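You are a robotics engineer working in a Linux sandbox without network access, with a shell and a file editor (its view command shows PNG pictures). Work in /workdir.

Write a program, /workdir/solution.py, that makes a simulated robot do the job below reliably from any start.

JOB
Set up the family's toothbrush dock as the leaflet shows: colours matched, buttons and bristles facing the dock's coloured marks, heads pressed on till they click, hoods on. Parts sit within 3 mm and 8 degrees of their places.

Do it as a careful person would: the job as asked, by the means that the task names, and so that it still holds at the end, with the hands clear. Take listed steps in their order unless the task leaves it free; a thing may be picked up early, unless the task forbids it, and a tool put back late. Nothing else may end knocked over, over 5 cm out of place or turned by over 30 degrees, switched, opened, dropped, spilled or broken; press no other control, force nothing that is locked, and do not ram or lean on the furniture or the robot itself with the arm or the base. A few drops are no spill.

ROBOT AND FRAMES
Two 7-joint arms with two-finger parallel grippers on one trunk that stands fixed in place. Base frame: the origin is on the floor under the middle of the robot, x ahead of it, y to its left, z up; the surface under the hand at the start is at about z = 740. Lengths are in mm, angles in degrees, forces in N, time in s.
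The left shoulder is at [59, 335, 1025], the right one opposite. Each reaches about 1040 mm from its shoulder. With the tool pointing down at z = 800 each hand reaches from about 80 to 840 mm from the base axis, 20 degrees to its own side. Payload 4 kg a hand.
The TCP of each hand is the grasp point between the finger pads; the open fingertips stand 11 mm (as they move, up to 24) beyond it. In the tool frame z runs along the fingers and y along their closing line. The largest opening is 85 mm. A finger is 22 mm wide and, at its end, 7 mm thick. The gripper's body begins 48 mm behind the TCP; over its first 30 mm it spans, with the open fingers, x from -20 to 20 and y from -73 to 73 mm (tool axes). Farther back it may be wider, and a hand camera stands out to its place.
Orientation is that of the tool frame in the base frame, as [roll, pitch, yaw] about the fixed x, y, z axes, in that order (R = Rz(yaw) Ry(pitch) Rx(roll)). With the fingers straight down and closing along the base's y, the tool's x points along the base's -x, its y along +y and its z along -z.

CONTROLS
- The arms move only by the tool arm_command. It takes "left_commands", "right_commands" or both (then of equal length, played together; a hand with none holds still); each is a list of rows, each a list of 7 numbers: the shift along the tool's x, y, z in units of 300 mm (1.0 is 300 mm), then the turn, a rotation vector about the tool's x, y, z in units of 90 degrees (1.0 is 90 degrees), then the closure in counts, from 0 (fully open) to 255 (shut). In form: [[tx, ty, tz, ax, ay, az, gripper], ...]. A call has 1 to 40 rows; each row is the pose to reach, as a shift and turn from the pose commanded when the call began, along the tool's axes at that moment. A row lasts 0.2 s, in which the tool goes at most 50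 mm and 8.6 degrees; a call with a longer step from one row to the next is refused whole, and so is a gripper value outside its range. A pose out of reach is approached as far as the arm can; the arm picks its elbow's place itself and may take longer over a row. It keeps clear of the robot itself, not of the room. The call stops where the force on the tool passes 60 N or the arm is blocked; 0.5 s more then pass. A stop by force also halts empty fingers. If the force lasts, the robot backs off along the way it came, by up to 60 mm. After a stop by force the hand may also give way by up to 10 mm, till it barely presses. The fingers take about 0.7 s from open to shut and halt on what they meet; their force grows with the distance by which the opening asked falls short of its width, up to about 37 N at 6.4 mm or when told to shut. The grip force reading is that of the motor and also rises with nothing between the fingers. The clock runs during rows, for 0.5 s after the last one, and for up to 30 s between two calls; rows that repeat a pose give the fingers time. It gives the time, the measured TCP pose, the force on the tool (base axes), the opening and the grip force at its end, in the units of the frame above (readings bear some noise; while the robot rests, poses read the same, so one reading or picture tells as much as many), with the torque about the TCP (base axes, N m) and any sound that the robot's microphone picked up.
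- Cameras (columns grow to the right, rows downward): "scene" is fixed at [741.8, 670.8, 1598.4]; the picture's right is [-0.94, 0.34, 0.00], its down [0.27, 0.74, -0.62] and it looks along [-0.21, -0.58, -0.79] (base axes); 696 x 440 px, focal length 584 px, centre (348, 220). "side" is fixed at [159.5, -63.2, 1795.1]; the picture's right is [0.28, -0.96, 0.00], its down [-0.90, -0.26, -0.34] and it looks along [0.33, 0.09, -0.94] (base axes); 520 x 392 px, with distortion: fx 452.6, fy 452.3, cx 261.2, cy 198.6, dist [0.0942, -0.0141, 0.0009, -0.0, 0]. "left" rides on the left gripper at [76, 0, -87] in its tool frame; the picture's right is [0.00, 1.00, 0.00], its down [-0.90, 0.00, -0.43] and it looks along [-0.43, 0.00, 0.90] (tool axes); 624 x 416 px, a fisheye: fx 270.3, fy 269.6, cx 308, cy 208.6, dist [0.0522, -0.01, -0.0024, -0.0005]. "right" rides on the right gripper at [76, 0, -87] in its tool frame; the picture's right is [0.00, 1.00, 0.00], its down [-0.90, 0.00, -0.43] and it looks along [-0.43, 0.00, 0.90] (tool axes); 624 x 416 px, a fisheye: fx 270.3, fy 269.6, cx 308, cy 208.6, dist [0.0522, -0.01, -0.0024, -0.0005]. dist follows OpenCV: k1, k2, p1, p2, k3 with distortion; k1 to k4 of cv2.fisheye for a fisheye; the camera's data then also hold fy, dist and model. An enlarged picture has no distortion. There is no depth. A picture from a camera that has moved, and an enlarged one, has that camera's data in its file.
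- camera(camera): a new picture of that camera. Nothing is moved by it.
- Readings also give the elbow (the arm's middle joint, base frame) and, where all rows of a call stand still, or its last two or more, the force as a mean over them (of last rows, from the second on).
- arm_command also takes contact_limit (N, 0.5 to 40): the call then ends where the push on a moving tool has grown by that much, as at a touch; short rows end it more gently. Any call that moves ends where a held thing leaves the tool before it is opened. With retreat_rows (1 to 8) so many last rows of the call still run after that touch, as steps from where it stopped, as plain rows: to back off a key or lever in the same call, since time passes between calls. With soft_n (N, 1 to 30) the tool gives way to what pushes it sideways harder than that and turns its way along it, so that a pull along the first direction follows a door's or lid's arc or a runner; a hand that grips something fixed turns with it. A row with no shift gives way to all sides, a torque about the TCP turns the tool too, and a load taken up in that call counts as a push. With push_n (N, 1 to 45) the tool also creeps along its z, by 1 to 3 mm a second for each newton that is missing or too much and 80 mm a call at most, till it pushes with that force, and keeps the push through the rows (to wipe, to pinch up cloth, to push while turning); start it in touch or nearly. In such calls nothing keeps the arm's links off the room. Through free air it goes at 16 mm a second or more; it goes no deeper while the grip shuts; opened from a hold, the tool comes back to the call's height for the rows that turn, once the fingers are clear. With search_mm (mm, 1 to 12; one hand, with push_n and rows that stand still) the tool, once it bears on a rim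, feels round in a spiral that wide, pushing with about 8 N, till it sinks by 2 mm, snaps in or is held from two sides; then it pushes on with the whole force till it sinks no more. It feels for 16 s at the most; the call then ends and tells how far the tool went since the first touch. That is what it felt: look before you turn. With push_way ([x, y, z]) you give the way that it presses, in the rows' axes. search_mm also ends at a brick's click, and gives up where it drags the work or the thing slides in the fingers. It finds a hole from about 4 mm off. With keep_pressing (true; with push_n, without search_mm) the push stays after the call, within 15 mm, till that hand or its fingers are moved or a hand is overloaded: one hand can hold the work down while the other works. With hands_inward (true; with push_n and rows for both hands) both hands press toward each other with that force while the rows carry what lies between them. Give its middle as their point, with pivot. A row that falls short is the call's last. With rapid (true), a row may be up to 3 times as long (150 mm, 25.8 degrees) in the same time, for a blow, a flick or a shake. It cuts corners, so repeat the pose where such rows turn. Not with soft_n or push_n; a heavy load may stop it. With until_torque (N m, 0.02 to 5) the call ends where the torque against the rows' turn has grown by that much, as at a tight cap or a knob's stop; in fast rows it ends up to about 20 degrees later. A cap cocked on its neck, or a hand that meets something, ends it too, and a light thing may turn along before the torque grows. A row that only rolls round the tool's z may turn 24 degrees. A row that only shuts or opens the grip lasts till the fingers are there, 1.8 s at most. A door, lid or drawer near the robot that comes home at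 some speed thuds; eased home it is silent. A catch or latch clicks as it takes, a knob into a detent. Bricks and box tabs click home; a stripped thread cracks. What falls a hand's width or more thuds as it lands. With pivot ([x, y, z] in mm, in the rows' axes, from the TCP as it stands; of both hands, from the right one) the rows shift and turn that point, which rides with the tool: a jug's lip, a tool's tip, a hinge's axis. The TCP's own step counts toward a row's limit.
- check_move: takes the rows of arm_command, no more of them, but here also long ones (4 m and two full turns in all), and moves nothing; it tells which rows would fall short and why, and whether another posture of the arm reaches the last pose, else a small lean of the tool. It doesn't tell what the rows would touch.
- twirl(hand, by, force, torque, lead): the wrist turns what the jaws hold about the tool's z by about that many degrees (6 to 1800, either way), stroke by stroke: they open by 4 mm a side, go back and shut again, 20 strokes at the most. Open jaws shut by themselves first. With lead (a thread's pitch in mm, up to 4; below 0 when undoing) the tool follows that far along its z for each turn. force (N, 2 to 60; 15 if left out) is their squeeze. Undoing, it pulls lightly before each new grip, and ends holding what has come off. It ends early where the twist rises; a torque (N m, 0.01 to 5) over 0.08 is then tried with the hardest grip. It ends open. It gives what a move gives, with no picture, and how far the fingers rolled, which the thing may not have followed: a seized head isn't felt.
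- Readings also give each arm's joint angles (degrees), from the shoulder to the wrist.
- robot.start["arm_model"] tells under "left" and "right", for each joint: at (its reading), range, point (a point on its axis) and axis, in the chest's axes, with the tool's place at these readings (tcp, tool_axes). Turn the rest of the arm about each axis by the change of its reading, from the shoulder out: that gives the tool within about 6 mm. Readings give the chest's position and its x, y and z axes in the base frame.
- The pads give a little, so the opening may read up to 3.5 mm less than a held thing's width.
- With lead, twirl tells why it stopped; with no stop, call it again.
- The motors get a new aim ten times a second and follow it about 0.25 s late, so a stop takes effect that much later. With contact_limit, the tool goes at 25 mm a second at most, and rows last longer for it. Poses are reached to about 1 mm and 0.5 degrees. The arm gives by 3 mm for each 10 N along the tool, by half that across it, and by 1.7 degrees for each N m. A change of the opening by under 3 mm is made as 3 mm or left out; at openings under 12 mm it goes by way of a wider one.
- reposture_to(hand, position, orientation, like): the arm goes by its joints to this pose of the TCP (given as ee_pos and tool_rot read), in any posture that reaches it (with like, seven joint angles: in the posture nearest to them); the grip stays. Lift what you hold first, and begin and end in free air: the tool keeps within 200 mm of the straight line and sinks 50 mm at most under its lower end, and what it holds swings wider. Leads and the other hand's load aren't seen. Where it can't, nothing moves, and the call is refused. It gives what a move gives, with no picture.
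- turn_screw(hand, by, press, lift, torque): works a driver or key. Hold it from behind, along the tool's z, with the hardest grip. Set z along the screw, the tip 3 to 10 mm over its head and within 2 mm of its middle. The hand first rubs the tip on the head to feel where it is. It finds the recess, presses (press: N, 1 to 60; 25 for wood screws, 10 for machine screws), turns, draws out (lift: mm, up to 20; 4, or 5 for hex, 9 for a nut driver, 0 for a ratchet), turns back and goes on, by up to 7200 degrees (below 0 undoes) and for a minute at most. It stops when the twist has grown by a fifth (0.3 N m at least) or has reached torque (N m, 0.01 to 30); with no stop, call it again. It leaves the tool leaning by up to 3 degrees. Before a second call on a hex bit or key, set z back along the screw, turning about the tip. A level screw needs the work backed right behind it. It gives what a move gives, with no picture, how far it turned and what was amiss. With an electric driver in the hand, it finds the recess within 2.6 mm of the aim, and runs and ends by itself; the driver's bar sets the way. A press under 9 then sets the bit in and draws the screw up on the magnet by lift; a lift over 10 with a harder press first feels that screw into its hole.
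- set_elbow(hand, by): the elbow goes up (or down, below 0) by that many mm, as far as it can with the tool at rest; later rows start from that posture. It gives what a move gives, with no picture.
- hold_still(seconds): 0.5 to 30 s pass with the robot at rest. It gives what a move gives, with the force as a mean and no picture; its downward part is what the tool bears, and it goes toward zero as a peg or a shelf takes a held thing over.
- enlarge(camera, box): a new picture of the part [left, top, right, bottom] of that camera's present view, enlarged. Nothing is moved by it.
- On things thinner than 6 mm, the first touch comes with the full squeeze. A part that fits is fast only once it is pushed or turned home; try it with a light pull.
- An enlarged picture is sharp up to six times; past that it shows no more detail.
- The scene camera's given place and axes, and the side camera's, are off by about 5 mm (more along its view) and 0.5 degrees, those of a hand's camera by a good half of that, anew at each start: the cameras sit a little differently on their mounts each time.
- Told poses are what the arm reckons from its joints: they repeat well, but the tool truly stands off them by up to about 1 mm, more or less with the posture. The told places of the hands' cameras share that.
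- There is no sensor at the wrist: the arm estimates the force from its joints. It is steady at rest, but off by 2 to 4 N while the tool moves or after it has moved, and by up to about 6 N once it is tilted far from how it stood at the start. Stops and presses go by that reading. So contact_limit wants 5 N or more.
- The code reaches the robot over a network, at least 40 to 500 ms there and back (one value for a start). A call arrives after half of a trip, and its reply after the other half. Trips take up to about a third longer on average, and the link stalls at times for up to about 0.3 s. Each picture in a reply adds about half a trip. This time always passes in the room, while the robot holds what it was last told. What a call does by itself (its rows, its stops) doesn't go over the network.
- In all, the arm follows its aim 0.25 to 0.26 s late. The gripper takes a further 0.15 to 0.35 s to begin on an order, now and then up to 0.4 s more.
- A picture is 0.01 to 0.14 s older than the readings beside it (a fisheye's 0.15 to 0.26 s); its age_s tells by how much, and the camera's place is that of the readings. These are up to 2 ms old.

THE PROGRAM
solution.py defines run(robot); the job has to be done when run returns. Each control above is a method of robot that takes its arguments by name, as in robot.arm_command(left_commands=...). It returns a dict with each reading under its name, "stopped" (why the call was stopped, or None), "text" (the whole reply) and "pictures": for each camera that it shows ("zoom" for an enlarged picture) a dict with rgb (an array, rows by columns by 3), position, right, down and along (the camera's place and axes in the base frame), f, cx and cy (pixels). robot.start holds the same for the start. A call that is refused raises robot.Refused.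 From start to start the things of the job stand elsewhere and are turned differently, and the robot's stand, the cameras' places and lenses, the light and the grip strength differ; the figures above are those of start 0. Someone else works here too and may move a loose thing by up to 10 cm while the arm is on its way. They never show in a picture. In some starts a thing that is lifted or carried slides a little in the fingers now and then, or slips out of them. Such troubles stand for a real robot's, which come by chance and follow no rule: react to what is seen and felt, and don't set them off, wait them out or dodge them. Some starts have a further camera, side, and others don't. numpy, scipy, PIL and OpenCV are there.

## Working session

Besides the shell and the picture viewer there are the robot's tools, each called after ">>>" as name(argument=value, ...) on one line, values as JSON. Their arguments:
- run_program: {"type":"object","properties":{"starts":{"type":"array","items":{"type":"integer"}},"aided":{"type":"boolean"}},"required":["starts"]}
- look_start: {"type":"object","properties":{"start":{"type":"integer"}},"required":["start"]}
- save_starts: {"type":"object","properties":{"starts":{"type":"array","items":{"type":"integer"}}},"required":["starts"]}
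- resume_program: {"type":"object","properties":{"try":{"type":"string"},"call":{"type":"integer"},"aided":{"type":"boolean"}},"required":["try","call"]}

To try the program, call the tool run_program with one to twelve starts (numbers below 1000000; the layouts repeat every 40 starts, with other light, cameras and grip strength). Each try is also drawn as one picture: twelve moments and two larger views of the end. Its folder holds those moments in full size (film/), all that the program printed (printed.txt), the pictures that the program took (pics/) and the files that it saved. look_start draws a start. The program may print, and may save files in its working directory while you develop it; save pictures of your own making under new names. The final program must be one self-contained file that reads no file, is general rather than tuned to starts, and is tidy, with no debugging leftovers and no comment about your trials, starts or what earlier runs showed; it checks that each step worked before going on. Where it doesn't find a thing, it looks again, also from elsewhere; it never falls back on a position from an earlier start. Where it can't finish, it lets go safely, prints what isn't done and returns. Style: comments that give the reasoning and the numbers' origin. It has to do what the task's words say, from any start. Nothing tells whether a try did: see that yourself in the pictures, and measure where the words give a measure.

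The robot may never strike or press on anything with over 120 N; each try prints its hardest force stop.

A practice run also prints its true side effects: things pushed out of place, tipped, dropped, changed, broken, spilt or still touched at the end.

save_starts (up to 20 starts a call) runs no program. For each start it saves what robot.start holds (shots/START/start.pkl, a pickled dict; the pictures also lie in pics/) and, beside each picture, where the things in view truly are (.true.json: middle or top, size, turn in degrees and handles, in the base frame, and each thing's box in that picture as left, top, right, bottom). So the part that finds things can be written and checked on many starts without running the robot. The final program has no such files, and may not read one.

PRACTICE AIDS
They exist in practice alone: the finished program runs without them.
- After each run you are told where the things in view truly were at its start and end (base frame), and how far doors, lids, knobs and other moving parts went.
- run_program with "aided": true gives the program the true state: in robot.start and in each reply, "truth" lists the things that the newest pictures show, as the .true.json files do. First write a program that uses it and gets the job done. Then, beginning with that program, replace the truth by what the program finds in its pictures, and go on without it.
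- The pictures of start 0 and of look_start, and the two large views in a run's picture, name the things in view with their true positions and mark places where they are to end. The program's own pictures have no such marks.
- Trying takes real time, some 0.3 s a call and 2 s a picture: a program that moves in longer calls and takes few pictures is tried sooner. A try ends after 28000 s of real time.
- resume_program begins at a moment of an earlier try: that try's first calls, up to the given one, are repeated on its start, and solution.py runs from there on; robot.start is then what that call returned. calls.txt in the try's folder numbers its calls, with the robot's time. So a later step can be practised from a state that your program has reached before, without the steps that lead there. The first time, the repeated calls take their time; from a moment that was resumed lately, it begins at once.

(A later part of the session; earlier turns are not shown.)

```bash
cd /workdir && ./sm 017_start4 017_start5
```

```text
== 017_start4
!! DROP red handle at [508.7 101.4 922.5] #97
!! the red handle slipped out of the fingers #100
 suspects [(0.99, [491, 75, 740])]
 FOUND red handle (492.8 74.8 739.7 y-9.4 l0.1)
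!! DROP pink handle at [718.4 219.6 923.7] #164
!! the pink handle slipped out of the fingers #167
 suspects [(0.92, [729, 229, 740])]
 FOUND pink handle (728.1 227.7 740.1 y0.1 l0.1)
!! DROP teal handle at [613.1 268.9 934. ] #199
!! the teal handle slipped out of the fingers #202
 SETDOWN (473 285 740 y-135 l0) #258
!! the pink handle slipped out of the fingers #276
 suspects [(0.91, [523, 191, 740])]
 FOUND pink handle (524.7 190.5 740.2 y-4 l0)
!! the pink handle slipped out of the fingers #309
 suspects [(0.98, [534, 192, 740])]
 FOUND pink handle (535.6 191.9 739.8 y-0.9 l0)
!! the right hand didn't get where it was sent #355
!! the yellow collar ring isn't where it was #360
 suspects [(0.74, [412, 6, 740]), (0.47, [466, -318, 740])]
 FOUND yellow collar ring (412.2 5.3 739.8 y-3.2 l0)
!! DROP pink collar ring at [453.9 217.8 783. ] #390
!! the pink collar ring slipped out of the fingers #393
 suspects [(0.72, [462, 220, 740])]
 FOUND pink collar ring (462.3 220.1 740 y3.4 l0)
!! DROP red collar ring at [561.8 103.5 959.4] #449
!! the red collar ring slipped out of the fingers #452
 suspects [(0.99, [573, 108, 774])]
 FOUND red collar ring (570 107.3 773.9 y0.4 l0)
!! DROP yellow collar ring at [482.1 78.9 813.4] #482
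!! the yellow collar ring slipped out of the fingers #485
 suspects [(0.97, [499, 91, 740]), (0.44, [521, -225, 756]), (0.35, [464, -320, 740])]
 FOUND yellow collar ring (503.2 92.5 748 y-118 l90.9)
 DRAG yellow collar ring [500. 89.6 756.5] #566
 suspects [(0.86, [490, 94, 740]), (0.15, [523, -212, 756])]
 FOUND yellow collar ring (491.5 98.2 749.6 y-105.3 l88.1)
 DRAG yellow collar ring [488.4 95.3 758.1] #589
 suspects [(0.86, [480, 97, 740]), (0.44, [486, -209, 756]), (0.4, [472, -255, 756]), (0.27, [464, -319, 740])]
 FOUND yellow collar ring (479.4 93.2 749.7 y78.1 l91.2)
 SETDOWN (425 120 749.6 y58.3 l0) #623
!! DROP head at [509.3 -94.8 909.2] #708
!! the head slipped out of the fingers #711
 suspects [(0.84, [456, -67, 740])]
 FOUND head (485.6 -54.5 748.8 y-157.3 l94.2)
!! DROP head at [ 468.9 271.3 1011.2] #782
!! the head slipped out of the fingers #785
 suspects [(0.8, [429, 235, 740]), (0.1, [508, -558, 740])]
 FOUND head (462.9 244.5 746.3 y-166.2 l90.6)
 SETDOWN (737 201 740 y-165.1 l0) #813
 SETDOWN (371.3 -141.6 747 y15 l90) #860
 SETDOWN (608 -273 740 y-73.3 l0) #881
!! SLID head by [ 0.1 1.8 -2.6] tool [-1.3 0.6 2.8] t0 #883
!! DROP hood at [ 555.3 104.7 1002.2] #955
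!! the hood slipped out of the fingers #958
 suspects [(0.79, [551, 147, 740])]
 FOUND hood (552.5 160.4 750.7 y-101.4 l91.2)
!! DROP hood at [ 620.4 231.4 1021.1] #991
!! the hood slipped out of the fingers #994
 suspects [(1, [619, 223, 774])]
 FOUND hood (620.4 223.1 774.1 y91.9 l0.1)
!! DROP hood at [ 692.7 275. 1037.8] #1026
!! the hood slipped out of the fingers #1029
 suspects [(0.67, [701, 251, 740])]
 FOUND hood (705.3 236.9 748.5 y106.9 l89.6)
 DRAG hood [620.4 223.1 802.1] #1047
!! the hood is out of the fingers' reach #1047
 DRAG hood [620.4 223.1 802.1] #1047
!! the hood is out of the fingers' reach #1047
 DRAG hood [620.4 223.1 802.1] #1047
!! the hood is out of the fingers' reach #1047
 DRAG hood [620.4 223.1 802.1] #1047
!! the hood is out of the fingers' reach #1047
 DRAG hood [620.4 223.1 802.1] #1047
!! the hood is out of the fingers' reach #1047
 DRAG hood [620.4 223.1 802.1] #1047
!! the hood is out of the fingers' reach #1047
END calls 1049
END calls 1049 real 1563
== 017_start5
!! DROP yellow handle at [627.5 247.2 934.2] #127
!! the yellow handle slipped out of the fingers #130
 suspects [(0.73, [511, 217, 740]), (0.57, [450, 383, 740]), (0.41, [549, -96, 756]), (0.36, [597, -161, 756])]
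 FOUND yellow handle (573.5 233.8 753.8 y-165.3 l90.6)
 suspects []
!! the hood is nowhere to be seen #183
 suspects []
!! the hood is nowhere to be seen #219
 suspects []
!! the hood is nowhere to be seen #256
 suspects []
!! the hood is nowhere to be seen #292
 suspects []
!! the hood is nowhere to be seen #329
 suspects []
!! the hood is nowhere to be seen #366
END calls 368
END calls 368 real 417
```

```bash
cd /workdir && sed -n 1,400p dev/src/60_job.py
```

```text
# ---------------------------------------------------------------------------------------------
# Getting about and knowing where things are
# ---------------------------------------------------------------------------------------------

# (x, y, z, tilt) of the left hand for the survey; together with the right's they cover the table.
SURVEY_POSES = ((450, 390, 1060, 10), (420, 110, 1060, 10), (640, 110, 1090, 28), (640, 390, 1090, 28))
ON_TABLE = (3, 3, 0.6, 0.1, 0.1, 8)  # the spread of a standing thing's pose
FALLEN = (3, 3, 1, 5, 2, 5)  # and of a lying one's, with x along it
IN_SOCKET = (1.2, 1.2, 0.8, 0.6, 0.6, 3)  # and of a brush's in the dock
SEEN = 0.55  # the least support at which a fit counts as having found its thing


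def grid_of(*lines):
    return [np.array(point, float) for point in itertools.product(*lines)]


def on_axis(T, *heights):
    return apply(T, np.outer(heights, UP))


class Workplace:
    def __init__(self, robot):
        self.robot = robot
        self.arms = [Arm(robot, "right"), Arm(robot, "left")]
        self.room = Room()
        self.parts = []
        self.dock = self.rack = self.leaflet = None
        self.colours = {}  # socket x: colour

    # ----- moving ------------------------------------------------------------------------------

    @staticmethod
    def bulk(arm):
        """Points all over the hand and its load, in the tool frame."""
        points = hand_points(round(max(arm.opening, arm.asked_opening)))
        return np.vstack([points, apply(arm.held, arm.load.points)]) if arm.load else points

    def route(self, arm, *stops, margin=22, without=()):
        """A load is carried low, so that it wouldn't fall far."""
        return [T for start, end in zip([arm.aim, *stops], stops) for T in self.room.route(
            arm, start, end, self.bulk(arm), margin, [arm.load, *without], low=bool(arm.load))]

    def park(self, arm):
        if gap(arm.pose, arm.park)[0] > 10:
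            arm.go(self.route(arm, arm.park))
            arm.raise_elbow()

    def travel(self, arm, *stops, **options):
        for other in self.arms:
            if other is not arm:
                self.park(other)
        path = self.route(arm, *stops, **options)
        distance, angle = gap(arm.pose, path[-1])
        if (distance > 70 or angle > 15) and not arm.can_follow(path):
            arm.raise_elbow()
            path = self.route(arm, stops[-1], **options)
            if not arm.can_follow(path):
                arm.shunned.append(stops[-1])
                raise Setback(f"the {arm.side} hand can't get there")
        # A load goes at 90 mm a second. Faster than some 150, a handle that came down would topple.
        arm.go(path, step=18 if arm.load else 45)

    def look_from(self, arms, points, cameras, attitudes=None):
        """Brings the camera that can do it best to one of the (price, place) pairs."""
        for _ in range(4):
            # The arm that is at work already is preferred.
            found = [(cost + (gap(arm.pose, arm.park)[0] < 10), T, arm) for arm in arms
                     for cost, T in itertools.islice(self.room.vantages(arm, points, cameras, attitudes), 1)]
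            if not found:
                break
            _, T, arm = min(found, key=lambda entry: entry[0])
            arm.asked_opening = 85
            with contextlib.suppress(Setback):
                self.travel(arm, T)
                return arm
        raise Setback("no place to look from")

    def circle_round(self, place, height):
        """Brings a camera to three sides of a place in turn, and yields its arm each time."""
        for side in 180, 60, -60:
            wish = place + spin([0, 0, side]) @ (110, 0, height)
            cameras = [(np.linalg.norm(step) / 30, wish + step)
                       for step in grid_of((-100, -50, 0, 50), (-60, 0, 60), (0, 50, 100, 150))]
            with contextlib.suppress(Setback):
                yield self.look_from(self.arms, circle(35, place, 4), cameras)

    def blockers(self, T, without):
        return [(body.shape, body.pose) for body in self.room.bodies
                if body not in without and not body.lost and gap(body.pose, T)[0] < 260]

    # ----- the first look round ----------------------------------------------------------------

    def survey(self):
        views = []
        for arm in self.arms:
            mine, arm.asked_opening = [], 85
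            for x, y, z, tilt in SURVEY_POSES:
                with contextlib.suppress(Setback):
                    self.travel(arm, pose((x, y * arm.sign, z), tool_axes(0, tilt)))
                mine.append(arm.look())
            # Most of what lies ahead of the robot is bare table.
            middle = np.array(grid_of(range(380, 700, 10), range(-400, 400, 10), [TABLE_Z]))
            arm.eye.table_tint = np.median(np.vstack([
                tint_of(sample(view.smooth(1), at)[sample(view.open_pixels(), at) > 0.99])
                for view, at in ((view, view.pixels(middle)) for view in mine)]), axis=0)
            views += mine
        return views

    def calibrate(self, arm):
        """Finds how the camera really sits, from the dock seen with the hand turned several ways."""
        middle = apply(self.dock.pose, [(-50, 0, 34), (50, 0, 34)])
        cameras = [(np.linalg.norm(step) / 120, middle.mean(axis=0) + step) for step in
                   grid_of(range(-300, 101, 50), range(-250, 251, 50), (290, 340))]
        views = []
        for azimuths, tilts in (((-90, -75, -60), (0, 15)), ((-15, 0, 15), (40, 50)),
                                ((60, 75, 90), (0, 15)), ((135, 150, -135, -150), (-10, 0, 10))):
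            attitudes = list(itertools.product(arm.sign * np.array(azimuths), tilts))
            with contextlib.suppress(Setback):
                self.look_from([arm], middle, cameras, attitudes)
                views.append(arm.zoom(apply(self.dock.pose, [(-165, 0, 34), (165, 0, 34)]), 15))
        fits = []
        for guess in turned(self.dock.pose, (0, 180)):
            guess = search(DOCK, turned(guess, (-2, 0, 2)), views, 10)
            fits.append((fit(DOCK, guess, views, (5, 5, 0.4, 0.1, 0.1, 3), eye=arm.eye, reach=6), arm.eye.mount))
            arm.eye.mount = np.eye(4)
        result, mount = max(fits, key=lambda entry: entry[0].support)
        if len(views) < 2 or result.support < 0.7:
            raise Setback("the dock isn't where the survey put it")
        arm.eye.mount, self.dock.pose = mount, upright((*result.pose[:2, 3], TABLE_Z), yaw_of(result.pose))
        return views

    def read_marks(self, views):
        """Gives each socket the colour of the dot before it."""
        tints = []
        for x in SOCKETS_X:
            dot = apply(self.dock.pose, circle(3, (x, -28, 34), 8))
            tints.append(np.median([tint_of(sample(view.smooth(1), at)) - view.eye.table_tint for view in views
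                                    for at in view.pixels(dot) if view.covers(at)], axis=0))
        order = min(itertools.permutations(COLOURS),
                    key=lambda names: np.linalg.norm(np.array(tints) - [TINTS[n] for n in names], axis=1).sum())
        self.colours = dict(zip(SOCKETS_X, order))

    def take_stock(self):
        views = self.survey()
        survey = Survey(views)
        found = survey.slab("white", 34, 165, 40), survey.slab("wood", 16, 100, 23), survey.leaflet()
        if any(T is None for T in found):
            raise Setback("the dock, the rack of heads or the leaflet isn't in sight")
        self.dock, self.rack, self.leaflet = map(Body, ("dock", "rack", "leaflet"), (DOCK, RACK, LEAFLET), found)
        self.room.set_table(survey.table())
        self.list_parts(survey)
        self.read_marks([view for arm in self.arms[::-1] for view in self.calibrate(arm)])
        # Now that the cameras are known, the same pictures tell more exactly where things are.
        self.list_parts(Survey(views))
        self.shift(self.rack, search(RACK, turned(self.rack.pose, (-2, 0, 2)), views, 8))
        for part in self.parts:
            if not part.lost and part.kind is not HEADS:
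                guesses = turned(part.pose, np.arange(0, 90, 15) if part.kind is HOODS else [0])
                part.pose = search(part.shape, guesses, views, 18 if part.kind is HANDLES else 6)

    def list_parts(self, survey):
        free = self.room.table & ~footprint(self.dock.pose, 168, 43) & ~footprint(self.rack.pose, 103, 26)
        free &= ~footprint(self.leaflet.pose @ pose((0, 100, 0)), 216, 105)
        self.parts = [Part(HEADS, None, self.rack.pose @ pose((x, 0, 16))) for x in PEGS_X]

        def add(kind, colours, places):
            for colour, T in itertools.zip_longest(colours, places):
                self.parts.append(Part(kind, colour, upright((550, 0, TABLE_Z)) if T is None else T))
                self.parts[-1].lost = T is None
                free[near(self.parts[-1].pose, 20)] &= T is None

        for kind in HANDLES, RINGS:
            for names in ("teal",), ("yellow",), ("red", "pink"):
                found = survey.posts(names[0], len(names), free) if kind is HANDLES \
                    else survey.spots(names[0], 6, 9, len(names), free)
                add(kind, names, sorted(found, key=lambda T: survey.lightness(T, 40 if kind is HANDLES else 6)))
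        add(HOODS, [None] * 4, survey.spots("purple", 16, 11, 4, free))
        add(BEAKERS, [None], survey.cups(1, free))
        self.room.bodies = [self.dock, self.leaflet, self.rack, *self.parts]

    def shift(self, holder, T):
        """Gives the dock or the rack a new pose, and takes along what stands on it."""
        for part in self.parts:
            if not part.lost and holder.bears(part) and all(arm.load is not part for arm in self.arms):
                part.pose = T @ inverse(holder.pose) @ part.pose
        holder.pose, holder.lost = T, False

    # ----- a close look ------------------------------------------------------------------------

    @staticmethod
    def fit_at_rest(part, guess, views, blockers):
        stand_in = copy.copy(part)
        stand_in.pose = guess
        if stand_in.lying:
            return fit(part.shape, guess, views, FALLEN, blockers, frame=upright(stand_in.middle, stand_in.heading))
        return fit(part.shape, guess, views, ON_TABLE, blockers)

    def measure(self, part, views, reach):
        """Fits a loose part to the views and stores its pose. Returns how far it was off."""
        kind, blockers = part.kind, self.blockers(part.pose, [part, self.rack])
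        turns = [0]
        if reach > 5 and part.lying:
            turns = np.arange(-12, 13, 3)
        elif reach > 5 and kind.faces:
            turns = np.arange(0, 180, 10) if kind is HOODS else (-20, -10, 0, 10, 20, 160, 170, 180, 190, 200)
        guesses = [search(part.shape, turned(part.pose, turns, part.middle), views[-1:], reach, blockers)]
        if reach > 5 and kind is HOODS and not part.lying:
            guesses = turned(guesses[0], (0, 90))  # its sides differ by 3 mm only
        result = likeliest(self.fit_at_rest(part, guess, views, blockers) for guess in guesses)
        if result.support < SEEN:
            part.lose(part.pose)
            raise Setback(f"the {part} isn't where it was")
        was = part.pose
        part.pose = upright(result.pose[:3, 3], yaw_of(result.pose if kind.faces else was)) \
            if part.standing else result.pose
        return gap(part.pose, was)

    def look_aslant(self, points, side):
        """Brings a camera to look down at the points at about 45 degrees, from that bearing if it can."""
        cameras = [((turn / 30) ** 2 + abs(out - 150) / 60, points[-1] + spin([0, 0, side + turn]) @ (out, 0, up))
                   for turn, out, up in grid_of((-50, -25, 0, 25, 50), (110, 150, 190), (150, 200))]
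        return self.look_from(self.arms, points, cameras)

    def read_button(self, handle):
        """Looks at the handle from one side after another till its panel is seen face on."""
        side = yaw_of(handle.pose) - 90 if handle.yaw_known else 180.0
        aimed = handle.yaw_known
        for _ in range(7):
            view = self.look_aslant(on_axis(handle.pose, 40, 169), side).zoom(on_axis(handle.pose, 0, 169), 25)
            self.measure(handle, [view], 16)
            blockers = self.blockers(handle.pose, [handle])
            turn = panel_yaw(handle.colour, handle.pose, view, blockers)
            if turn is None:
                side, aimed = side + 110, False
                continue
            result = fit(handle.shape + PANEL, turned(handle.pose, [turn])[0], [view], ON_TABLE, blockers)
            handle.pose = upright(result.pose[:3, 3], yaw_of(result.pose))
            side = yaw_of(handle.pose) - 90
            # Seen askew, an error of 1 mm in the handle's distance makes one of 3 degrees in its yaw.
            if abs(wrap(bearing_of(view.pose[:3, 3] - handle.pose[:3, 3]) - side)) < (58 if aimed else 25):
                handle.yaw_known = True
                return
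            aimed = True
        raise Setback(f"the button of the {handle} wasn't seen")

    # ----- finding what has been moved or has fallen -------------------------------------------

    def review(self, views):
        """Notes as lost all that the wide views should show and don't."""
        for body in self.dock, self.rack, *self.parts:
            if body.lost or body.paint not in TINTS or getattr(body, "socket", None) is not None:
                continue
            points = apply(body.pose, body.points[::len(body.points) // 150 + 1])
            blockers = self.blockers(body.pose, [body]) + [(LEAFLET, self.leaflet.pose)]
            shares = [view.paint_at(body.paint, points, blockers) for view in views]
            shares = [share for share in shares if share is not None]
            if shares and max(shares) < 0.25:
                if isinstance(body, Part):
                    body.lose(body.pose)
                body.lost = True

    def find(self, body):
        """Looks round where the thing was last seen, and failing that over the whole table."""
        for everywhere in False, True:
            views = self.survey() if everywhere else [
                arm.look() for arm in self.circle_round(np.array([*body.pose[:2, 3], TABLE_Z]), 300)]
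            if not views:
                continue
            if not isinstance(body, Part):
                if self.find_holder(body, views):
                    return
                continue
            self.review(views)
            if self.rack.lost or self.dock.lost:
                return
            suspects = self.suspects(body, views)
            if any(self.identify(body, place) for _, place in suspects):
                return
            if suspects and suspects[0][0] > 0.5 and body.kind is not BEAKERS:
                # Its paint is there but its outline doesn't fit, so it leans on something.
                self.drag(body, suspects[0][1] + body.kind.patch[1] * UP)
                return
        raise Setback(f"the {body} is nowhere to be seen")

    def find_holder(self, holder, views):
        half_x, half_y, height = holder.corners.max(axis=0)
        found = Survey(views).slab(holder.paint, height, half_x, half_y)
        if found is None:
            return False
        found = upright(found[:3, 3], yaw_of(holder.pose) + wrap(yaw_of(found) - yaw_of(holder.pose), 180))
        found = search(holder.shape, turned(found, (-2, 0, 2)), views, 8)
        found = fit(holder.shape, found, views, ON_TABLE, reach=4).pose
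        self.shift(holder, upright((*found[:2, 3], TABLE_Z), yaw_of(found)))
        return True

    def suspects(self, part, views):
        """Where the views show something like the part that nothing known accounts for, as (odds, place)."""
        # A part with a colour of its own also shows where it lies on the dock or the rack.
        holders = [self.dock, self.rack] if part.kind not in (BEAKERS, HEADS) else []
        floor = np.full(GRID.shape[:2], TABLE_Z)
        for holder in holders:
            half_x, half_y, height = holder.corners.max(axis=0)
            floor[footprint(holder.pose, half_x, half_y)] += height
        known = [(body.shape, body.pose) for body in self.room.bodies if not body.lost and body not in holders]
        survey = Survey([view.screened(known) for view in views], floor)
        length, width = part.kind.patch
        free = ndimage.binary_erosion(self.room.table, iterations=6)  # the table's edge is known to 15 mm
        for x, colour in self.colours.items():  # the dock's marks have the parts' paints
            if colour == part.paint or {colour, part.paint} == {"pink", "red"}:
                free &= ~footprint(self.dock.pose @ pose((x, -33, 0)), 17, 14)
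        found = [(min(area / (0.4 * width ** 2), (1.5 * length * width / area) ** 2, 1), middle)
                 for middle, area in survey.patches(part.paint, min(width / 2, 10), free)]
        if part.kind is BEAKERS:
            found += [(1, T[:2, 3]) for T in survey.cups(2, free)]
        # Most things come to rest within a hand's width or two of where they fell.
        found = [(size * np.exp(-np.linalg.norm(middle - part.pose[:2, 3]) / 400),
                  np.array([*middle, floor[cells_of(middle)]])) for size, middle in found if size > 0.25]
        return sorted(found, key=lambda entry: -entry[0])[:4]

    def identify(self, part, place):
        """Looks at a place from three sides and tries the part there in each way that it can rest."""
        kind = part.kind
        views = [arm.zoom(circle(kind.height / 2, place, 8), 35) for arm in self.circle_round(place, 220)]
        blockers, results = self.blockers(upright(place), [part]), []
        for down in (0, 0, -1), *kind.rests:
            axes = Rotation.align_vectors([-UP], [down])[0].as_matrix()
            stand_in = copy.copy(part)
            stand_in.pose = part.rested(axes, place)
            turns = np.arange(0, 360, 10) if stand_in.lying or kind.faces else [0]
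            reach = 16 + kind.height / 8
            stand_in.pose = search(part.shape, turned(stand_in.pose, turns, stand_in.middle), views, reach, blockers)
            for guess in turned(stand_in.pose, (0, 180) if len(turns) > 1 else [0], stand_in.middle):
                guesses = turned(guess, np.arange(-6, 7, 2) if len(turns) > 1 else [0], stand_in.middle)
                results.append(self.fit_at_rest(part, search(part.shape, guesses, views, 6, blockers), views, blockers))
        ground = self.room.ground(0, [body for body in self.room.bodies if body.lost], floor=0)
        for result in sorted(results, key=lambda result: -result.evidence):
            # Straight edges of other things can feign an outline, so the paint has to be there too.
            shares = [view.paint_at(part.paint, apply(result.pose, part.points), blockers)
                      for view in views] if part.paint in TINTS else [1]
            if result.support > SEEN and np.mean([share for share in shares if share is not None] or 0) > 0.4 \
                    and np.mean(clearances(ground, result.pose, part.points) < -3) < 0.1:
                part.pose, part.lost = result.pose, False
                return True
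        return False

    def drag(self, part, top):
        """Draws a part that can't be taken into the open, with the shut fingertips on its `top`."""
        lost = [body for body in self.room.bodies if body.lost]
        cost, ground = self.room.pose_costs([part, *lost]), self.room.ground(0, [part, *lost], floor=0)
        room = self.room.elbow_room([part, *lost])
        points = circle(5, top - 4 * UP, 8) if part.lost else apply(part.pose, part.points)
        ways = []
        for way in (70 * spin([0, 0, bearing])[:, 0] for bearing in AZIMUTHS):
            snags = sum(np.mean(clearances(ground, pose(share * way), points) < -3) for share in (0.2, 0.5, 0.75, 1))
            ways.append((20 * snags - room[cells_of(points + way)].min() / 15, way))
        ways.sort(key=lambda entry: entry[0])
        plans = []
        for (price, way), arm, azimuth, tilt, off in itertools.product(
                ways[:4], self.arms, AZIMUTHS, (-30, -20, -10, 0, 10, 20, 30, 40), (-7, 0, 7)):
            axes = tool_axes(azimuth, tilt)
            T = pose(top - axes @ (off, 0, fingertip_z(0)), axes)
            plans.append((price + (tilt / 25) ** 2 + abs(off) / 7 + cost(arm, T, 0, 40)
                          + cost(arm, shifted(T, way), 0, 40), arm, T, way))
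        price, arm, T, way = min(plans, key=lambda plan: plan[0])
        if price == np.inf:
            raise Setback(f"the {part} is out of the fingers' reach")
        arm.asked_opening = 0
        self.travel(arm, shifted(T, 30 * UP), margin=5, without=[part, *lost])
        part.lose(upright(top + way))
        arm.feel([shifted(T, (ground[cells_of(top)] + 5 - top[2]) * UP)], step=2.5)
        start = shifted(arm.aim, -2.5 * UP)  # presses with 3 to 8 N
        arm.feel([start, shifted(start, way)], limit=25, step=5)
        arm.move([shifted(arm.aim, 40 * UP)], step=12)


# ---------------------------------------------------------------------------------------------
# The job
# ---------------------------------------------------------------------------------------------

# Where to aim, in the hand's level axes, at one try after another. The camera is least sure of the
# way that the hand points, so that is varied first.
AIMS = ((0, 0), (0, 0), (1.2, 0), (-1.2, 0), (0, 1.2), (0, -1.2))
CLICK_FORCE = 46.0  # N; push fits take up to 45, and the arm stops by itself at 60


class Job(Workplace):
    def __init__(self, robot):
        super().__init__(robot)
        self.setbacks = collections.Counter()  # by their wording, and by (kind, socket)
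        self.looked_over = False  # the last look at everything has begun

    # ----- taking ------------------------------------------------------------------------------

    def peek(self, arm, T, points, side):
        """A pose near T, turned like it, in which the fingers and their load don't hide the points."""
        screens = [(finger_shape(max(arm.opening, arm.asked_opening)) + HAND_BODY[:1], np.eye(4))]
        if arm.load:
            screens.append((arm.load.shape, arm.held))
        ground, frame, found = self.room.ground(10, [arm.load]), spin([0, 0, attitude(T)[0]]), []
        for back, aside, up in grid_of(range(-15, 91, 15), (0, 20), (0, 20)):
```

```bash
cd /workdir && sed -n 401,813p dev/src/60_job.py
```

```text
            P = shifted(T, frame @ (-back, side * aside, up))
            P = shifted(P, max(lift(ground, P, self.bulk(arm)), 0) * UP)
            local = apply(inverse(P), points)
            hidden = np.any([piece.entry(apply(inverse(S), CAMERA[:3, 3]), apply(inverse(S), local), 2.5) < 1
                             for shape, S in screens for piece in solids(shape)], axis=0)
            price = 10 * hidden.mean() + gap(P, T)[0] / 60 + 0.3 * arm.strain(P) - abs(side) * aside / 30
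            found.append((price, P))
        return min(found, key=lambda entry: entry[0])[1]

    def take(self, plan):
        """Picks the part up. Returns False, with nothing touched, if it stands other than planned."""
        arm, part, width = plan.arm, plan.part, plan.face[2]
        point = part.grip_point(plan.face)
        shown = part.points[np.abs(part.points[:, 2] - point[2]) < 53]
        arm.asked_opening = min(width + plan.spare, 85)
        above = shifted(part.grasp(plan.face, plan.tilt), 45 * UP)
        self.travel(arm, self.peek(arm, above, apply(part.pose, shown), 0))
        views = [arm.zoom(apply(part.pose, shown), 16)]
        shift, turn = self.measure(part, views, 14)
        if part.kind is HANDLES and shift > 3:
            part.yaw_known = False
        if shift > 5 or turn > 7 or (part.standing and not part.yaw_known):
            return False
        tool = part.grasp(plan.face, plan.tilt)
        above = shifted(tool, max(lift(self.room.ground(4), tool, hand_points(round(width / 2))), 25) * UP)
        arm.go(self.route(arm, above, margin=4) + [above])
        for _ in range(3):
            if arm.feel([tool], step=5)["stopped"] and gap(arm.pose, tool)[0] > 2.5:
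                self.give_up_grip(plan, above, "met something on their way to")
            self.measure(part, views + [arm.zoom(apply(part.pose, shown), 8)], 4)
            tool = part.grasp(plan.face, plan.tilt)
            if gap(arm.pose, tool)[0] < 1.6:
                break
        held = inverse(arm.pose) @ part.pose
        arm.grip(width - part.kind.squeeze)
        if abs(arm.opening - width) > 2.2:
            self.give_up_grip(plan, above, "didn't close well on")
        # Closing draws the part to the middle and squares its faces to the pads.
        axes = (inverse(tool) @ part.pose if part.kind.faces else held)[:3, :3]
        arm.held = pose(apply(held, point) * (1, 0, 1), axes) @ pose(-point)
        arm.load, part.gripped_at, part.socket = part, arm.opening, None
        loose = apply(part.pose, part.corners)[:, 2].min() < TABLE_Z + 4
        arm.move([shifted(arm.aim, (14 if loose else part.kind.entry + 5) * UP)], step=8, rest=0)
        arm.check_load()
        return True

    @staticmethod
    def give_up_grip(plan, above, trouble):
        plan.arm.shunned.append(plan.part.grasp(plan.face, plan.tilt))
        plan.arm.grip(plan.face[2] + plan.spare)
        plan.arm.move([above], step=10)
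        raise Setback(f"the fingers {trouble} the {plan.part}")

    def measure_load(self, arm):
        """Where the load sits in the fingers now. It may have slid or swung between the pads."""
        part = arm.load
        view = arm.zoom(apply(arm.pose @ arm.held, part.points), 10)
        tool = view.told @ inverse(CAMERA)
        guess = tool @ arm.held
        frame = pose(apply(tool, (0, 0, fingertip_z(arm.opening) - 8)), tool_axes(attitude(tool)[0], 0))
        firm = fit(part.shape, guess, [view], (1, 0.8, 0.3, 0.4, 0.7, 1), frame=frame)
        # The fingers leave a short part only two edges to show, too few to tell a swing from a
        # slide. Its weight can only have drawn it straight down, though.
        if part.kind.height < 50:
            start = search(part.shape, [shifted(guess, -5 * UP)], [view], 6, plane=UP[None])
            slid = fit(part.shape, guess, [view], (0.6, 0.8, 6, 0.4, 0.7, 1), start=start, frame=frame)
        else:
            swings = turned(shifted(guess, -5 * UP), np.arange(-15, 16, 2.5), frame[:3, 3], tool[:3, 1])
            start = search(part.shape, swings, [view], 7, plane=frame[:3, [0, 2]].T)
            slid = fit(part.shape, guess, [view], (2, 1, 6, 1, 6, 2), start=start, frame=frame)
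        result = slid if slid.support > SEEN and slid.evidence > 1.25 * firm.evidence else firm
        arm.held = inverse(tool) @ result.pose

    # ----- placing -----------------------------------------------------------------------------

    def stack(self, x):
        """The parts in place at that socket, from the bottom up."""
        return [part for kind in STEPS for part in self.parts if part.kind is kind and part.socket == x]

    @staticmethod
    def as_one(stack):
        """The shape of a whole stack, and its pose."""
        base = upright(stack[0].pose[:3, 3], yaw_of(stack[-1].pose))
        return [piece for part in stack for piece in moved(part.shape, inverse(base) @ part.pose)], base

    def seat_of(self, kind, x):
        return self.dock.pose @ pose(np.add(kind.seat, (x, 0, 0)))

    def carry_to_dock(self, arm, T):
        """Comes in square to the dock, and so not over the beaker or the other brushes."""
        side = np.sign(apply(inverse(self.dock.pose), arm.pose[:3, 3])[1])
        before = shifted(T, side * 115 * self.dock.pose[:3, 1])
        detour = np.linalg.norm((arm.pose - T)[:2, 3]) > 130 and arm.strain(before) < 6
        self.travel(arm, *([before] if detour else []), T)

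    def measure_socket(self, arm, x, goal):
        """Looks at the dock round an empty socket. Returns `goal` as moved by what is seen."""
        part = arm.load
        self.carry_to_dock(arm, shifted(goal, (part.kind.entry + 27) * UP) @ inverse(arm.held))
        view = arm.zoom(apply(self.dock.pose, (x, 0, 34)), 85)
        blockers = self.blockers(goal, [part, self.dock]) + [(part.shape, arm.pose @ arm.held)]
        guess = search(DOCK, [self.dock.pose], [view], 8, blockers)
        result = fit(DOCK, guess, [view], (3, 3, 0.6, 0.1, 0.1, 1), blockers, frame=guess @ pose((x, 0, 34)))
        if result.support < SEEN:
            self.dock.lost = True
            raise Setback("the dock isn't where it was")
        was = self.dock.pose
        self.shift(self.dock, upright(result.pose[:3, 3], yaw_of(result.pose)))
        return shifted(self.dock.pose @ inverse(was) @ goal,
                       apply(result.pose, (x, 0, 34)) - apply(self.dock.pose, (x, 0, 34)))

    def measure_stack(self, arm, x, goal):
        """Looks from two sides at what takes the load. Returns `goal` as moved by what is seen."""
        part, stack = arm.load, self.stack(x)
        above = shifted(goal, (part.kind.entry + 12) * UP) @ inverse(arm.held)
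        shape, base = self.as_one(stack)
        points = np.vstack([apply(below.pose, below.points) for below in stack])
        points = points[points[:, 2] > points[:, 2].max() - 45]
        views = []
        for side in 1, -1:
            T = self.peek(arm, above, points, side)
            if views:
                self.travel(arm, T, margin=9)
            else:
                self.carry_to_dock(arm, T)
            views.append(arm.zoom(points, 10).screened([(part.shape, arm.pose @ arm.held)]))
        blockers = self.blockers(base, [part, *stack])
        result = fit(shape, search(shape, [base], views, 7, blockers), views, IN_SOCKET, blockers)
        if result.support < 0.45:
            self.dock.lost = True
            for below in stack:
                below.checked = False
            raise Setback(f"the brush for the {part} isn't where it was")
        mouth = on_axis(result.pose @ inverse(base) @ goal, part.kind.entry)[0]
        twist = yaw_of(result.pose) - yaw_of(self.dock.pose) if part.kind is HOODS else 0  # it follows the head
        return upright(mouth - part.kind.entry * UP, yaw_of(goal) + twist)

    def put(self, arm, x, goal):
        """Sets the load into its seat at socket x and lets go."""
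        part, kind = arm.load, arm.load.kind
        for aim in AIMS:
            seat = (self.measure_stack if self.stack(x) else self.measure_socket)(arm, x, goal)
            self.measure_load(arm)
            tool = seat @ inverse(arm.held)
            tool = shifted(tool, spin([0, 0, attitude(tool)[0]])[:, :2] @ aim)
            above = shifted(tool, (kind.entry + 6) * UP)
            self.travel(arm, shifted(above, 8 * UP), margin=4)
            arm.go([above])
            clicked = arm.feel([above, shifted(tool, -1.5 * UP)]).get("heard")
            arm.check_load()
            if arm.pose[2, 3] - tool[2, 3] < kind.binds or not self.comes_off(arm, x):
                break
            arm.go([shifted(arm.aim, max(above[2, 3] + 5 - arm.aim[2, 3], 0) * UP)])
        else:
            raise Setback(f"the {part} won't go on")
        part.needs_press = kind is HEADS and not (clicked or arm.press(CLICK_FORCE))
        self.let_go(arm, seat)
        part.socket, part.checked = x, False

    def comes_off(self, arm, x):
        """Backs off after a miss. If the brush comes along, the load was on it after all."""
        rise = 17 * UP  # less than a socket's depth
        arm.go([shifted(arm.aim, rise)], step=8)
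        if not self.stack(x):
            return True
        shape, base = self.as_one(self.stack(x))
        view = arm.zoom(on_axis(base, 100, 170), 25)
        blockers = self.blockers(base, [arm.load, *self.stack(x)]) + [(arm.load.shape, arm.pose @ arm.held)]
        stayed, came = (fit(shape, search(shape, [T], [view], 3, blockers), [view], IN_SOCKET, blockers)
                        for T in (base, shifted(base, rise)))
        if likeliest([stayed, came]) is stayed or came.support < SEEN:
            return True
        arm.feel([shifted(arm.aim, -rise)])
        return False

    def let_go(self, arm, T):
        part, arm.load = arm.load, None
        part.pose = T
        arm.grip(part.gripped_at + 10)
        rise = lift(self.room.ground(6), arm.aim, hand_points(round(arm.opening / 2)))
        arm.move([shifted(arm.aim, np.clip(rise, 25, 70) * UP)], step=12)

    def set_down(self, arm, goal):
        """Sets the load down on the table."""
        part = arm.load
        self.travel(arm, shifted(goal, 30 * UP) @ inverse(arm.held))
        self.measure_load(arm)
        tool = goal @ inverse(arm.held)
        tool = shifted(tool, max(lift(self.room.ground(0, [part]), tool, hand_points(round(arm.opening))), 0) * UP)
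        arm.go([shifted(tool, 10 * UP)])
        arm.feel([shifted(tool, -2 * UP)], step=2)
        arm.check_load()
        self.let_go(arm, part.rested(goal[:3, :3], np.array([*on_axis(goal, part.kind.height / 2)[0, :2], TABLE_Z])))

    def free_hand(self, arm):
        """Sets a load down nearby, the way up that it is nearest to."""
        part, lean = arm.load, wrap(attitude(arm.pose)[1] - upright_tilt(arm.held))
        pick = Plan(0, arm, part, (0, 0, arm.opening), 0, 0, arm.held, None)
        spots = self.room.free_spots(part, [arm.pose[:2, 3]]) + self.room.free_spots(part)
        plans = self.room.layings([pick], spots, [90 * round(lean / 90)])
        if not plans:
            raise Setback(f"no place to set the {part} down")
        self.set_down(arm, min(plans, key=lambda plan: plan.cost + np.dot(
            gap(plan.goal @ inverse(arm.held), arm.pose), (0.01, 0.02))).goal)

    # ----- making sure -------------------------------------------------------------------------

    def see_on_seat(self, part):
        """Measures a part that has been let go. Returns its pose from its seat, or None if it isn't there."""
        kind, stack = part.kind, self.stack(part.socket)
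        below = stack[:stack.index(part)]
        points = on_axis(part.pose, -25 * bool(below), kind.height)
        front = yaw_of(self.dock.pose) - 90
        for side in sorted((front - 25, front + 25, front + 155, front - 155), key=lambda side: abs(wrap(side - 180))):
            try:
                view = self.look_aslant(points, side).zoom(points, 30)
            except Setback:
                continue
            seat = self.seat_of(kind, part.socket)
            if below:  # it goes by the brush, which has some play in its socket
                shape, base = self.as_one(below)
                blockers = self.blockers(base, below)
                seen = fit(shape, search(shape, [base], [view], 4, blockers), [view], IN_SOCKET, blockers)
                seat = seen.pose @ inverse(base) @ seat
            blockers, play = self.blockers(seat, [part]), 0.3 if below else 2
            guesses = (search(part.shape, [seat], [view], 2 * play, blockers),
                       search(part.shape, [shifted(seat, 10 * UP)], [view], 12, blockers, plane=UP[None]))
            home, proud = (fit(part.shape, T, [view], (play, play, 1, 1, 1, 4), blockers) for T in guesses)
            result = proud if proud.evidence > 1.15 * home.evidence else home
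            if result.support > SEEN:
                return inverse(seat) @ result.pose
        return None

    def check(self, part):
        """Looks whether a part that has been let go sits right, and sees to it if it doesn't."""
        x, kind = part.socket, part.kind
        if kind is HANDLES and self.stack(x) == [part]:
            self.read_button(part)
            off = inverse(self.seat_of(kind, x)) @ part.pose
        else:
            off = self.see_on_seat(part)
        if off is None:
            was = self.dock.pose
            self.find(self.dock)
            if gap(was, self.dock.pose)[0] > 3:
                return
            stack = self.stack(x)
            for other in stack:
                other.checked = False
            for other in stack[stack.index(part):]:
                other.lose(other.pose)
            raise Setback(f"the {part} isn't in its place any more")
        # A part that is all the way down is centred by its seat, and only a handle is free to turn.
        # The limits are those of the task less the error in measuring.
        if off[2, 3] < 2.5 and np.hypot(*off[:2, 3]) < 4 and not part.needs_press \
                and (kind is not HANDLES or abs(yaw_of(off)) < 5):
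            part.checked = True
            return
        part.pose = self.seat_of(kind, x) @ off
        if kind in (HEADS, HOODS):  # drawing these off could pull the whole brush out
            self.press_on_top(part)
        elif self.stack(x)[-1] is part:
            part.socket = None
        raise Setback(f"the {part} didn't sit right")

    def press_on_top(self, part):
        """Pushes a head or a hood home with the shut fingertips, whose seam crosses its width."""
        top, cost = on_axis(part.pose, part.kind.height)[0], self.room.pose_costs(self.stack(part.socket))
        ways = []
        for arm, turn, tilt in itertools.product(self.arms, (90, 270), (-10, 0, 10, 20)):
            axes = tool_axes(yaw_of(part.pose) + turn, tilt)
            T = pose(top - fingertip_z(0) * axes[:, 2], axes)
            ways.append((cost(arm, T, 0, 30) + (tilt / 12) ** 2, arm, T))
        _, arm, T = min(ways, key=lambda way: way[0])
        arm.asked_opening = 0
        self.travel(arm, shifted(T, 14 * UP), margin=6)
        if not arm.feel([shifted(T, -4 * UP)]).get("heard"):
            arm.press(CLICK_FORCE + 4 if part.kind is HEADS else 10)
        arm.move([shifted(arm.aim, 30 * UP)], step=12)
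        part.needs_press, part.pose = False, self.seat_of(part.kind, part.socket)

    # ----- the steps ---------------------------------------------------------------------------

    def feasible(self, plans):
        """The first of the plans that the arm itself finds in reach all along."""
        refused = []
        for plan in plans:
            arm, part, tool = plan.arm, plan.part, plan.part.grasp(plan.face, plan.tilt)
            end = plan.goal @ inverse(plan.held)
            if len(refused) == 12:
                break
            if any(arm is other and gap(tool, T)[1] + gap(end, E)[1] < 35 and gap(end, E)[0] < 60
                   for other, T, E in refused):
                continue
            hand = hand_points(round(plan.face[2] + plan.spare))
            loaded = np.vstack([hand, apply(plan.held, part.points)])
            with contextlib.suppress(Setback):
                if arm.can_follow(self.room.route(arm, arm.aim, tool, hand)[::2] + [tool]
                                  + self.room.route(arm, tool, end, loaded, without=[part], low=True)):
                    return plan
            refused.append((arm, tool, end))
        return None

    def shunt(self, part, choices):
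        """Moves the part to another place on the table, by the first list of plans that allows it."""
        plan = next(filter(None, map(self.feasible, choices)), None)
        if not plan:
            points = apply(part.pose, part.points)
            self.drag(part, points[np.argmax(points[:, 2] - 0.3 * np.linalg.norm((points - part.middle)[:, :2], axis=1))])
        elif self.take(plan):
            self.set_down(plan.arm, plan.goal)

    def fill(self, kind, x):
        """One go at getting a part of this kind into its place at socket x."""
        colour = self.colours[x] if kind in (HANDLES, RINGS) else None
        parts = [part for part in self.parts if part.kind is kind and part.colour == colour and part.socket is None]
        if not any(part.standing for part in parts):
            return self.shunt(parts[0], self.room.rightings(self.arms, parts[0]))
        parts = [part for part in parts if part.standing]
        if not parts[0].yaw_known:
            self.read_button(parts[0])
        goal, stack = self.seat_of(kind, x), self.stack(x)
        picks = cheapest_first(pick for part in parts for pick in self.room.picks(self.arms, part))
        onward = functools.partial(self.room.plans, goal=goal, period=kind.period,
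                                   cost=self.room.pose_costs(stack + (parts if len(parts) == 1 else [])))
        plan = self.feasible([plan for plan in onward(picks) if plan.cost < 9])
        if not plan:
            part = picks[0].part if picks else parts[0]
            return self.shunt(part, [self.room.relays(self.arms, part, [0], onward)])
        try:
            if self.take(plan):
                self.put(plan.arm, x, plan.goal)
        finally:
            part = plan.part
            if part.lost and np.linalg.norm((part.pose - goal)[:2, 3]) < 10:  # it may have dropped into place
                part.lost, part.pose, part.socket, part.checked = False, plan.goal, x, False

    def undone(self):
        """The (kind, socket) pairs that are still to be filled, in the leaflet's order."""
        # The far end first: a hand that leans in from the robot's side then passes over less.
        sockets = sorted(SOCKETS_X, key=lambda x: -min(
            np.linalg.norm(self.seat_of(HANDLES, x)[:2, 3] - arm.shoulder[:2]) for arm in self.arms))
        return [(kind, x) for kind in STEPS for x in ([WELL_X] if kind is BEAKERS else sockets)
                if not any(part.kind is kind for part in self.stack(x))]

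    def advance(self):
        """Does what is most pressing. Returns False when nothing is left to do."""
        lost = [body for body in self.room.bodies if body.lost]
        unchecked = [part for x in (WELL_X, *SOCKETS_X) for part in self.stack(x) if not part.checked]
        if not self.colours:
            self.take_stock()
        elif any(arm.load for arm in self.arms):
            self.free_hand(next(arm for arm in self.arms if arm.load))
        elif unchecked and not self.dock.lost:
            self.check(unchecked[0])
        elif lost:
            self.find(min(lost, key=lambda body: (isinstance(body, Part), -body.corners[:, 2].max())))
        elif self.undone():
            # Within a step, a socket that gives trouble waits till the others have made room.
            step = [task for task in self.undone() if task[0] is self.undone()[0][0]]
            kind, x = min(step, key=lambda task: self.setbacks[task])
            try:
                self.fill(kind, x)
            except Setback:
                self.setbacks[kind, x] += 1
                raise
        elif not self.looked_over:
            self.looked_over = True
            for x in WELL_X, *SOCKETS_X:
                self.stack(x)[-1].checked = False
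        else:
            return False
        return True

    def work(self):
        for _ in range(200):  # some 50 goes do it when all is well
            try:
                if not self.advance():
                    break
            except (Setback, self.robot.Refused) as trouble:
                print(f"Setback: {trouble}.")
                self.setbacks[str(trouble)] += 1
                if self.setbacks[str(trouble)] > 5:
                    break

    def withdraw(self):
        """Sets down whatever is still held and takes the hands clear."""
        for arm in sorted(self.arms, key=lambda arm: arm.load is None):
            for _ in range(3):
                with contextlib.suppress(Setback, self.robot.Refused):
                    if arm.load:
                        self.free_hand(arm)
                    self.park(arm)

    def report(self):
        if not self.colours:
            print("Not done: nothing has been set up.")
            return
        missing = [f"{self.colours.get(x, 'dock')}'s {kind.name}" for kind, x in self.undone()]
        doubtful = [str(part) for part in self.parts if part.socket is not None and not part.checked]
        if missing:
            print("Not done: " + ", ".join(missing) + ".")
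        if doubtful:
            print("Placed, but not seen to sit right: " + ", ".join(doubtful) + ".")
        if not missing and not doubtful:
            print("The dock is set up.")


def run(robot):
    job = Job(robot)
    job.work()
    job.withdraw()
    job.report()
```

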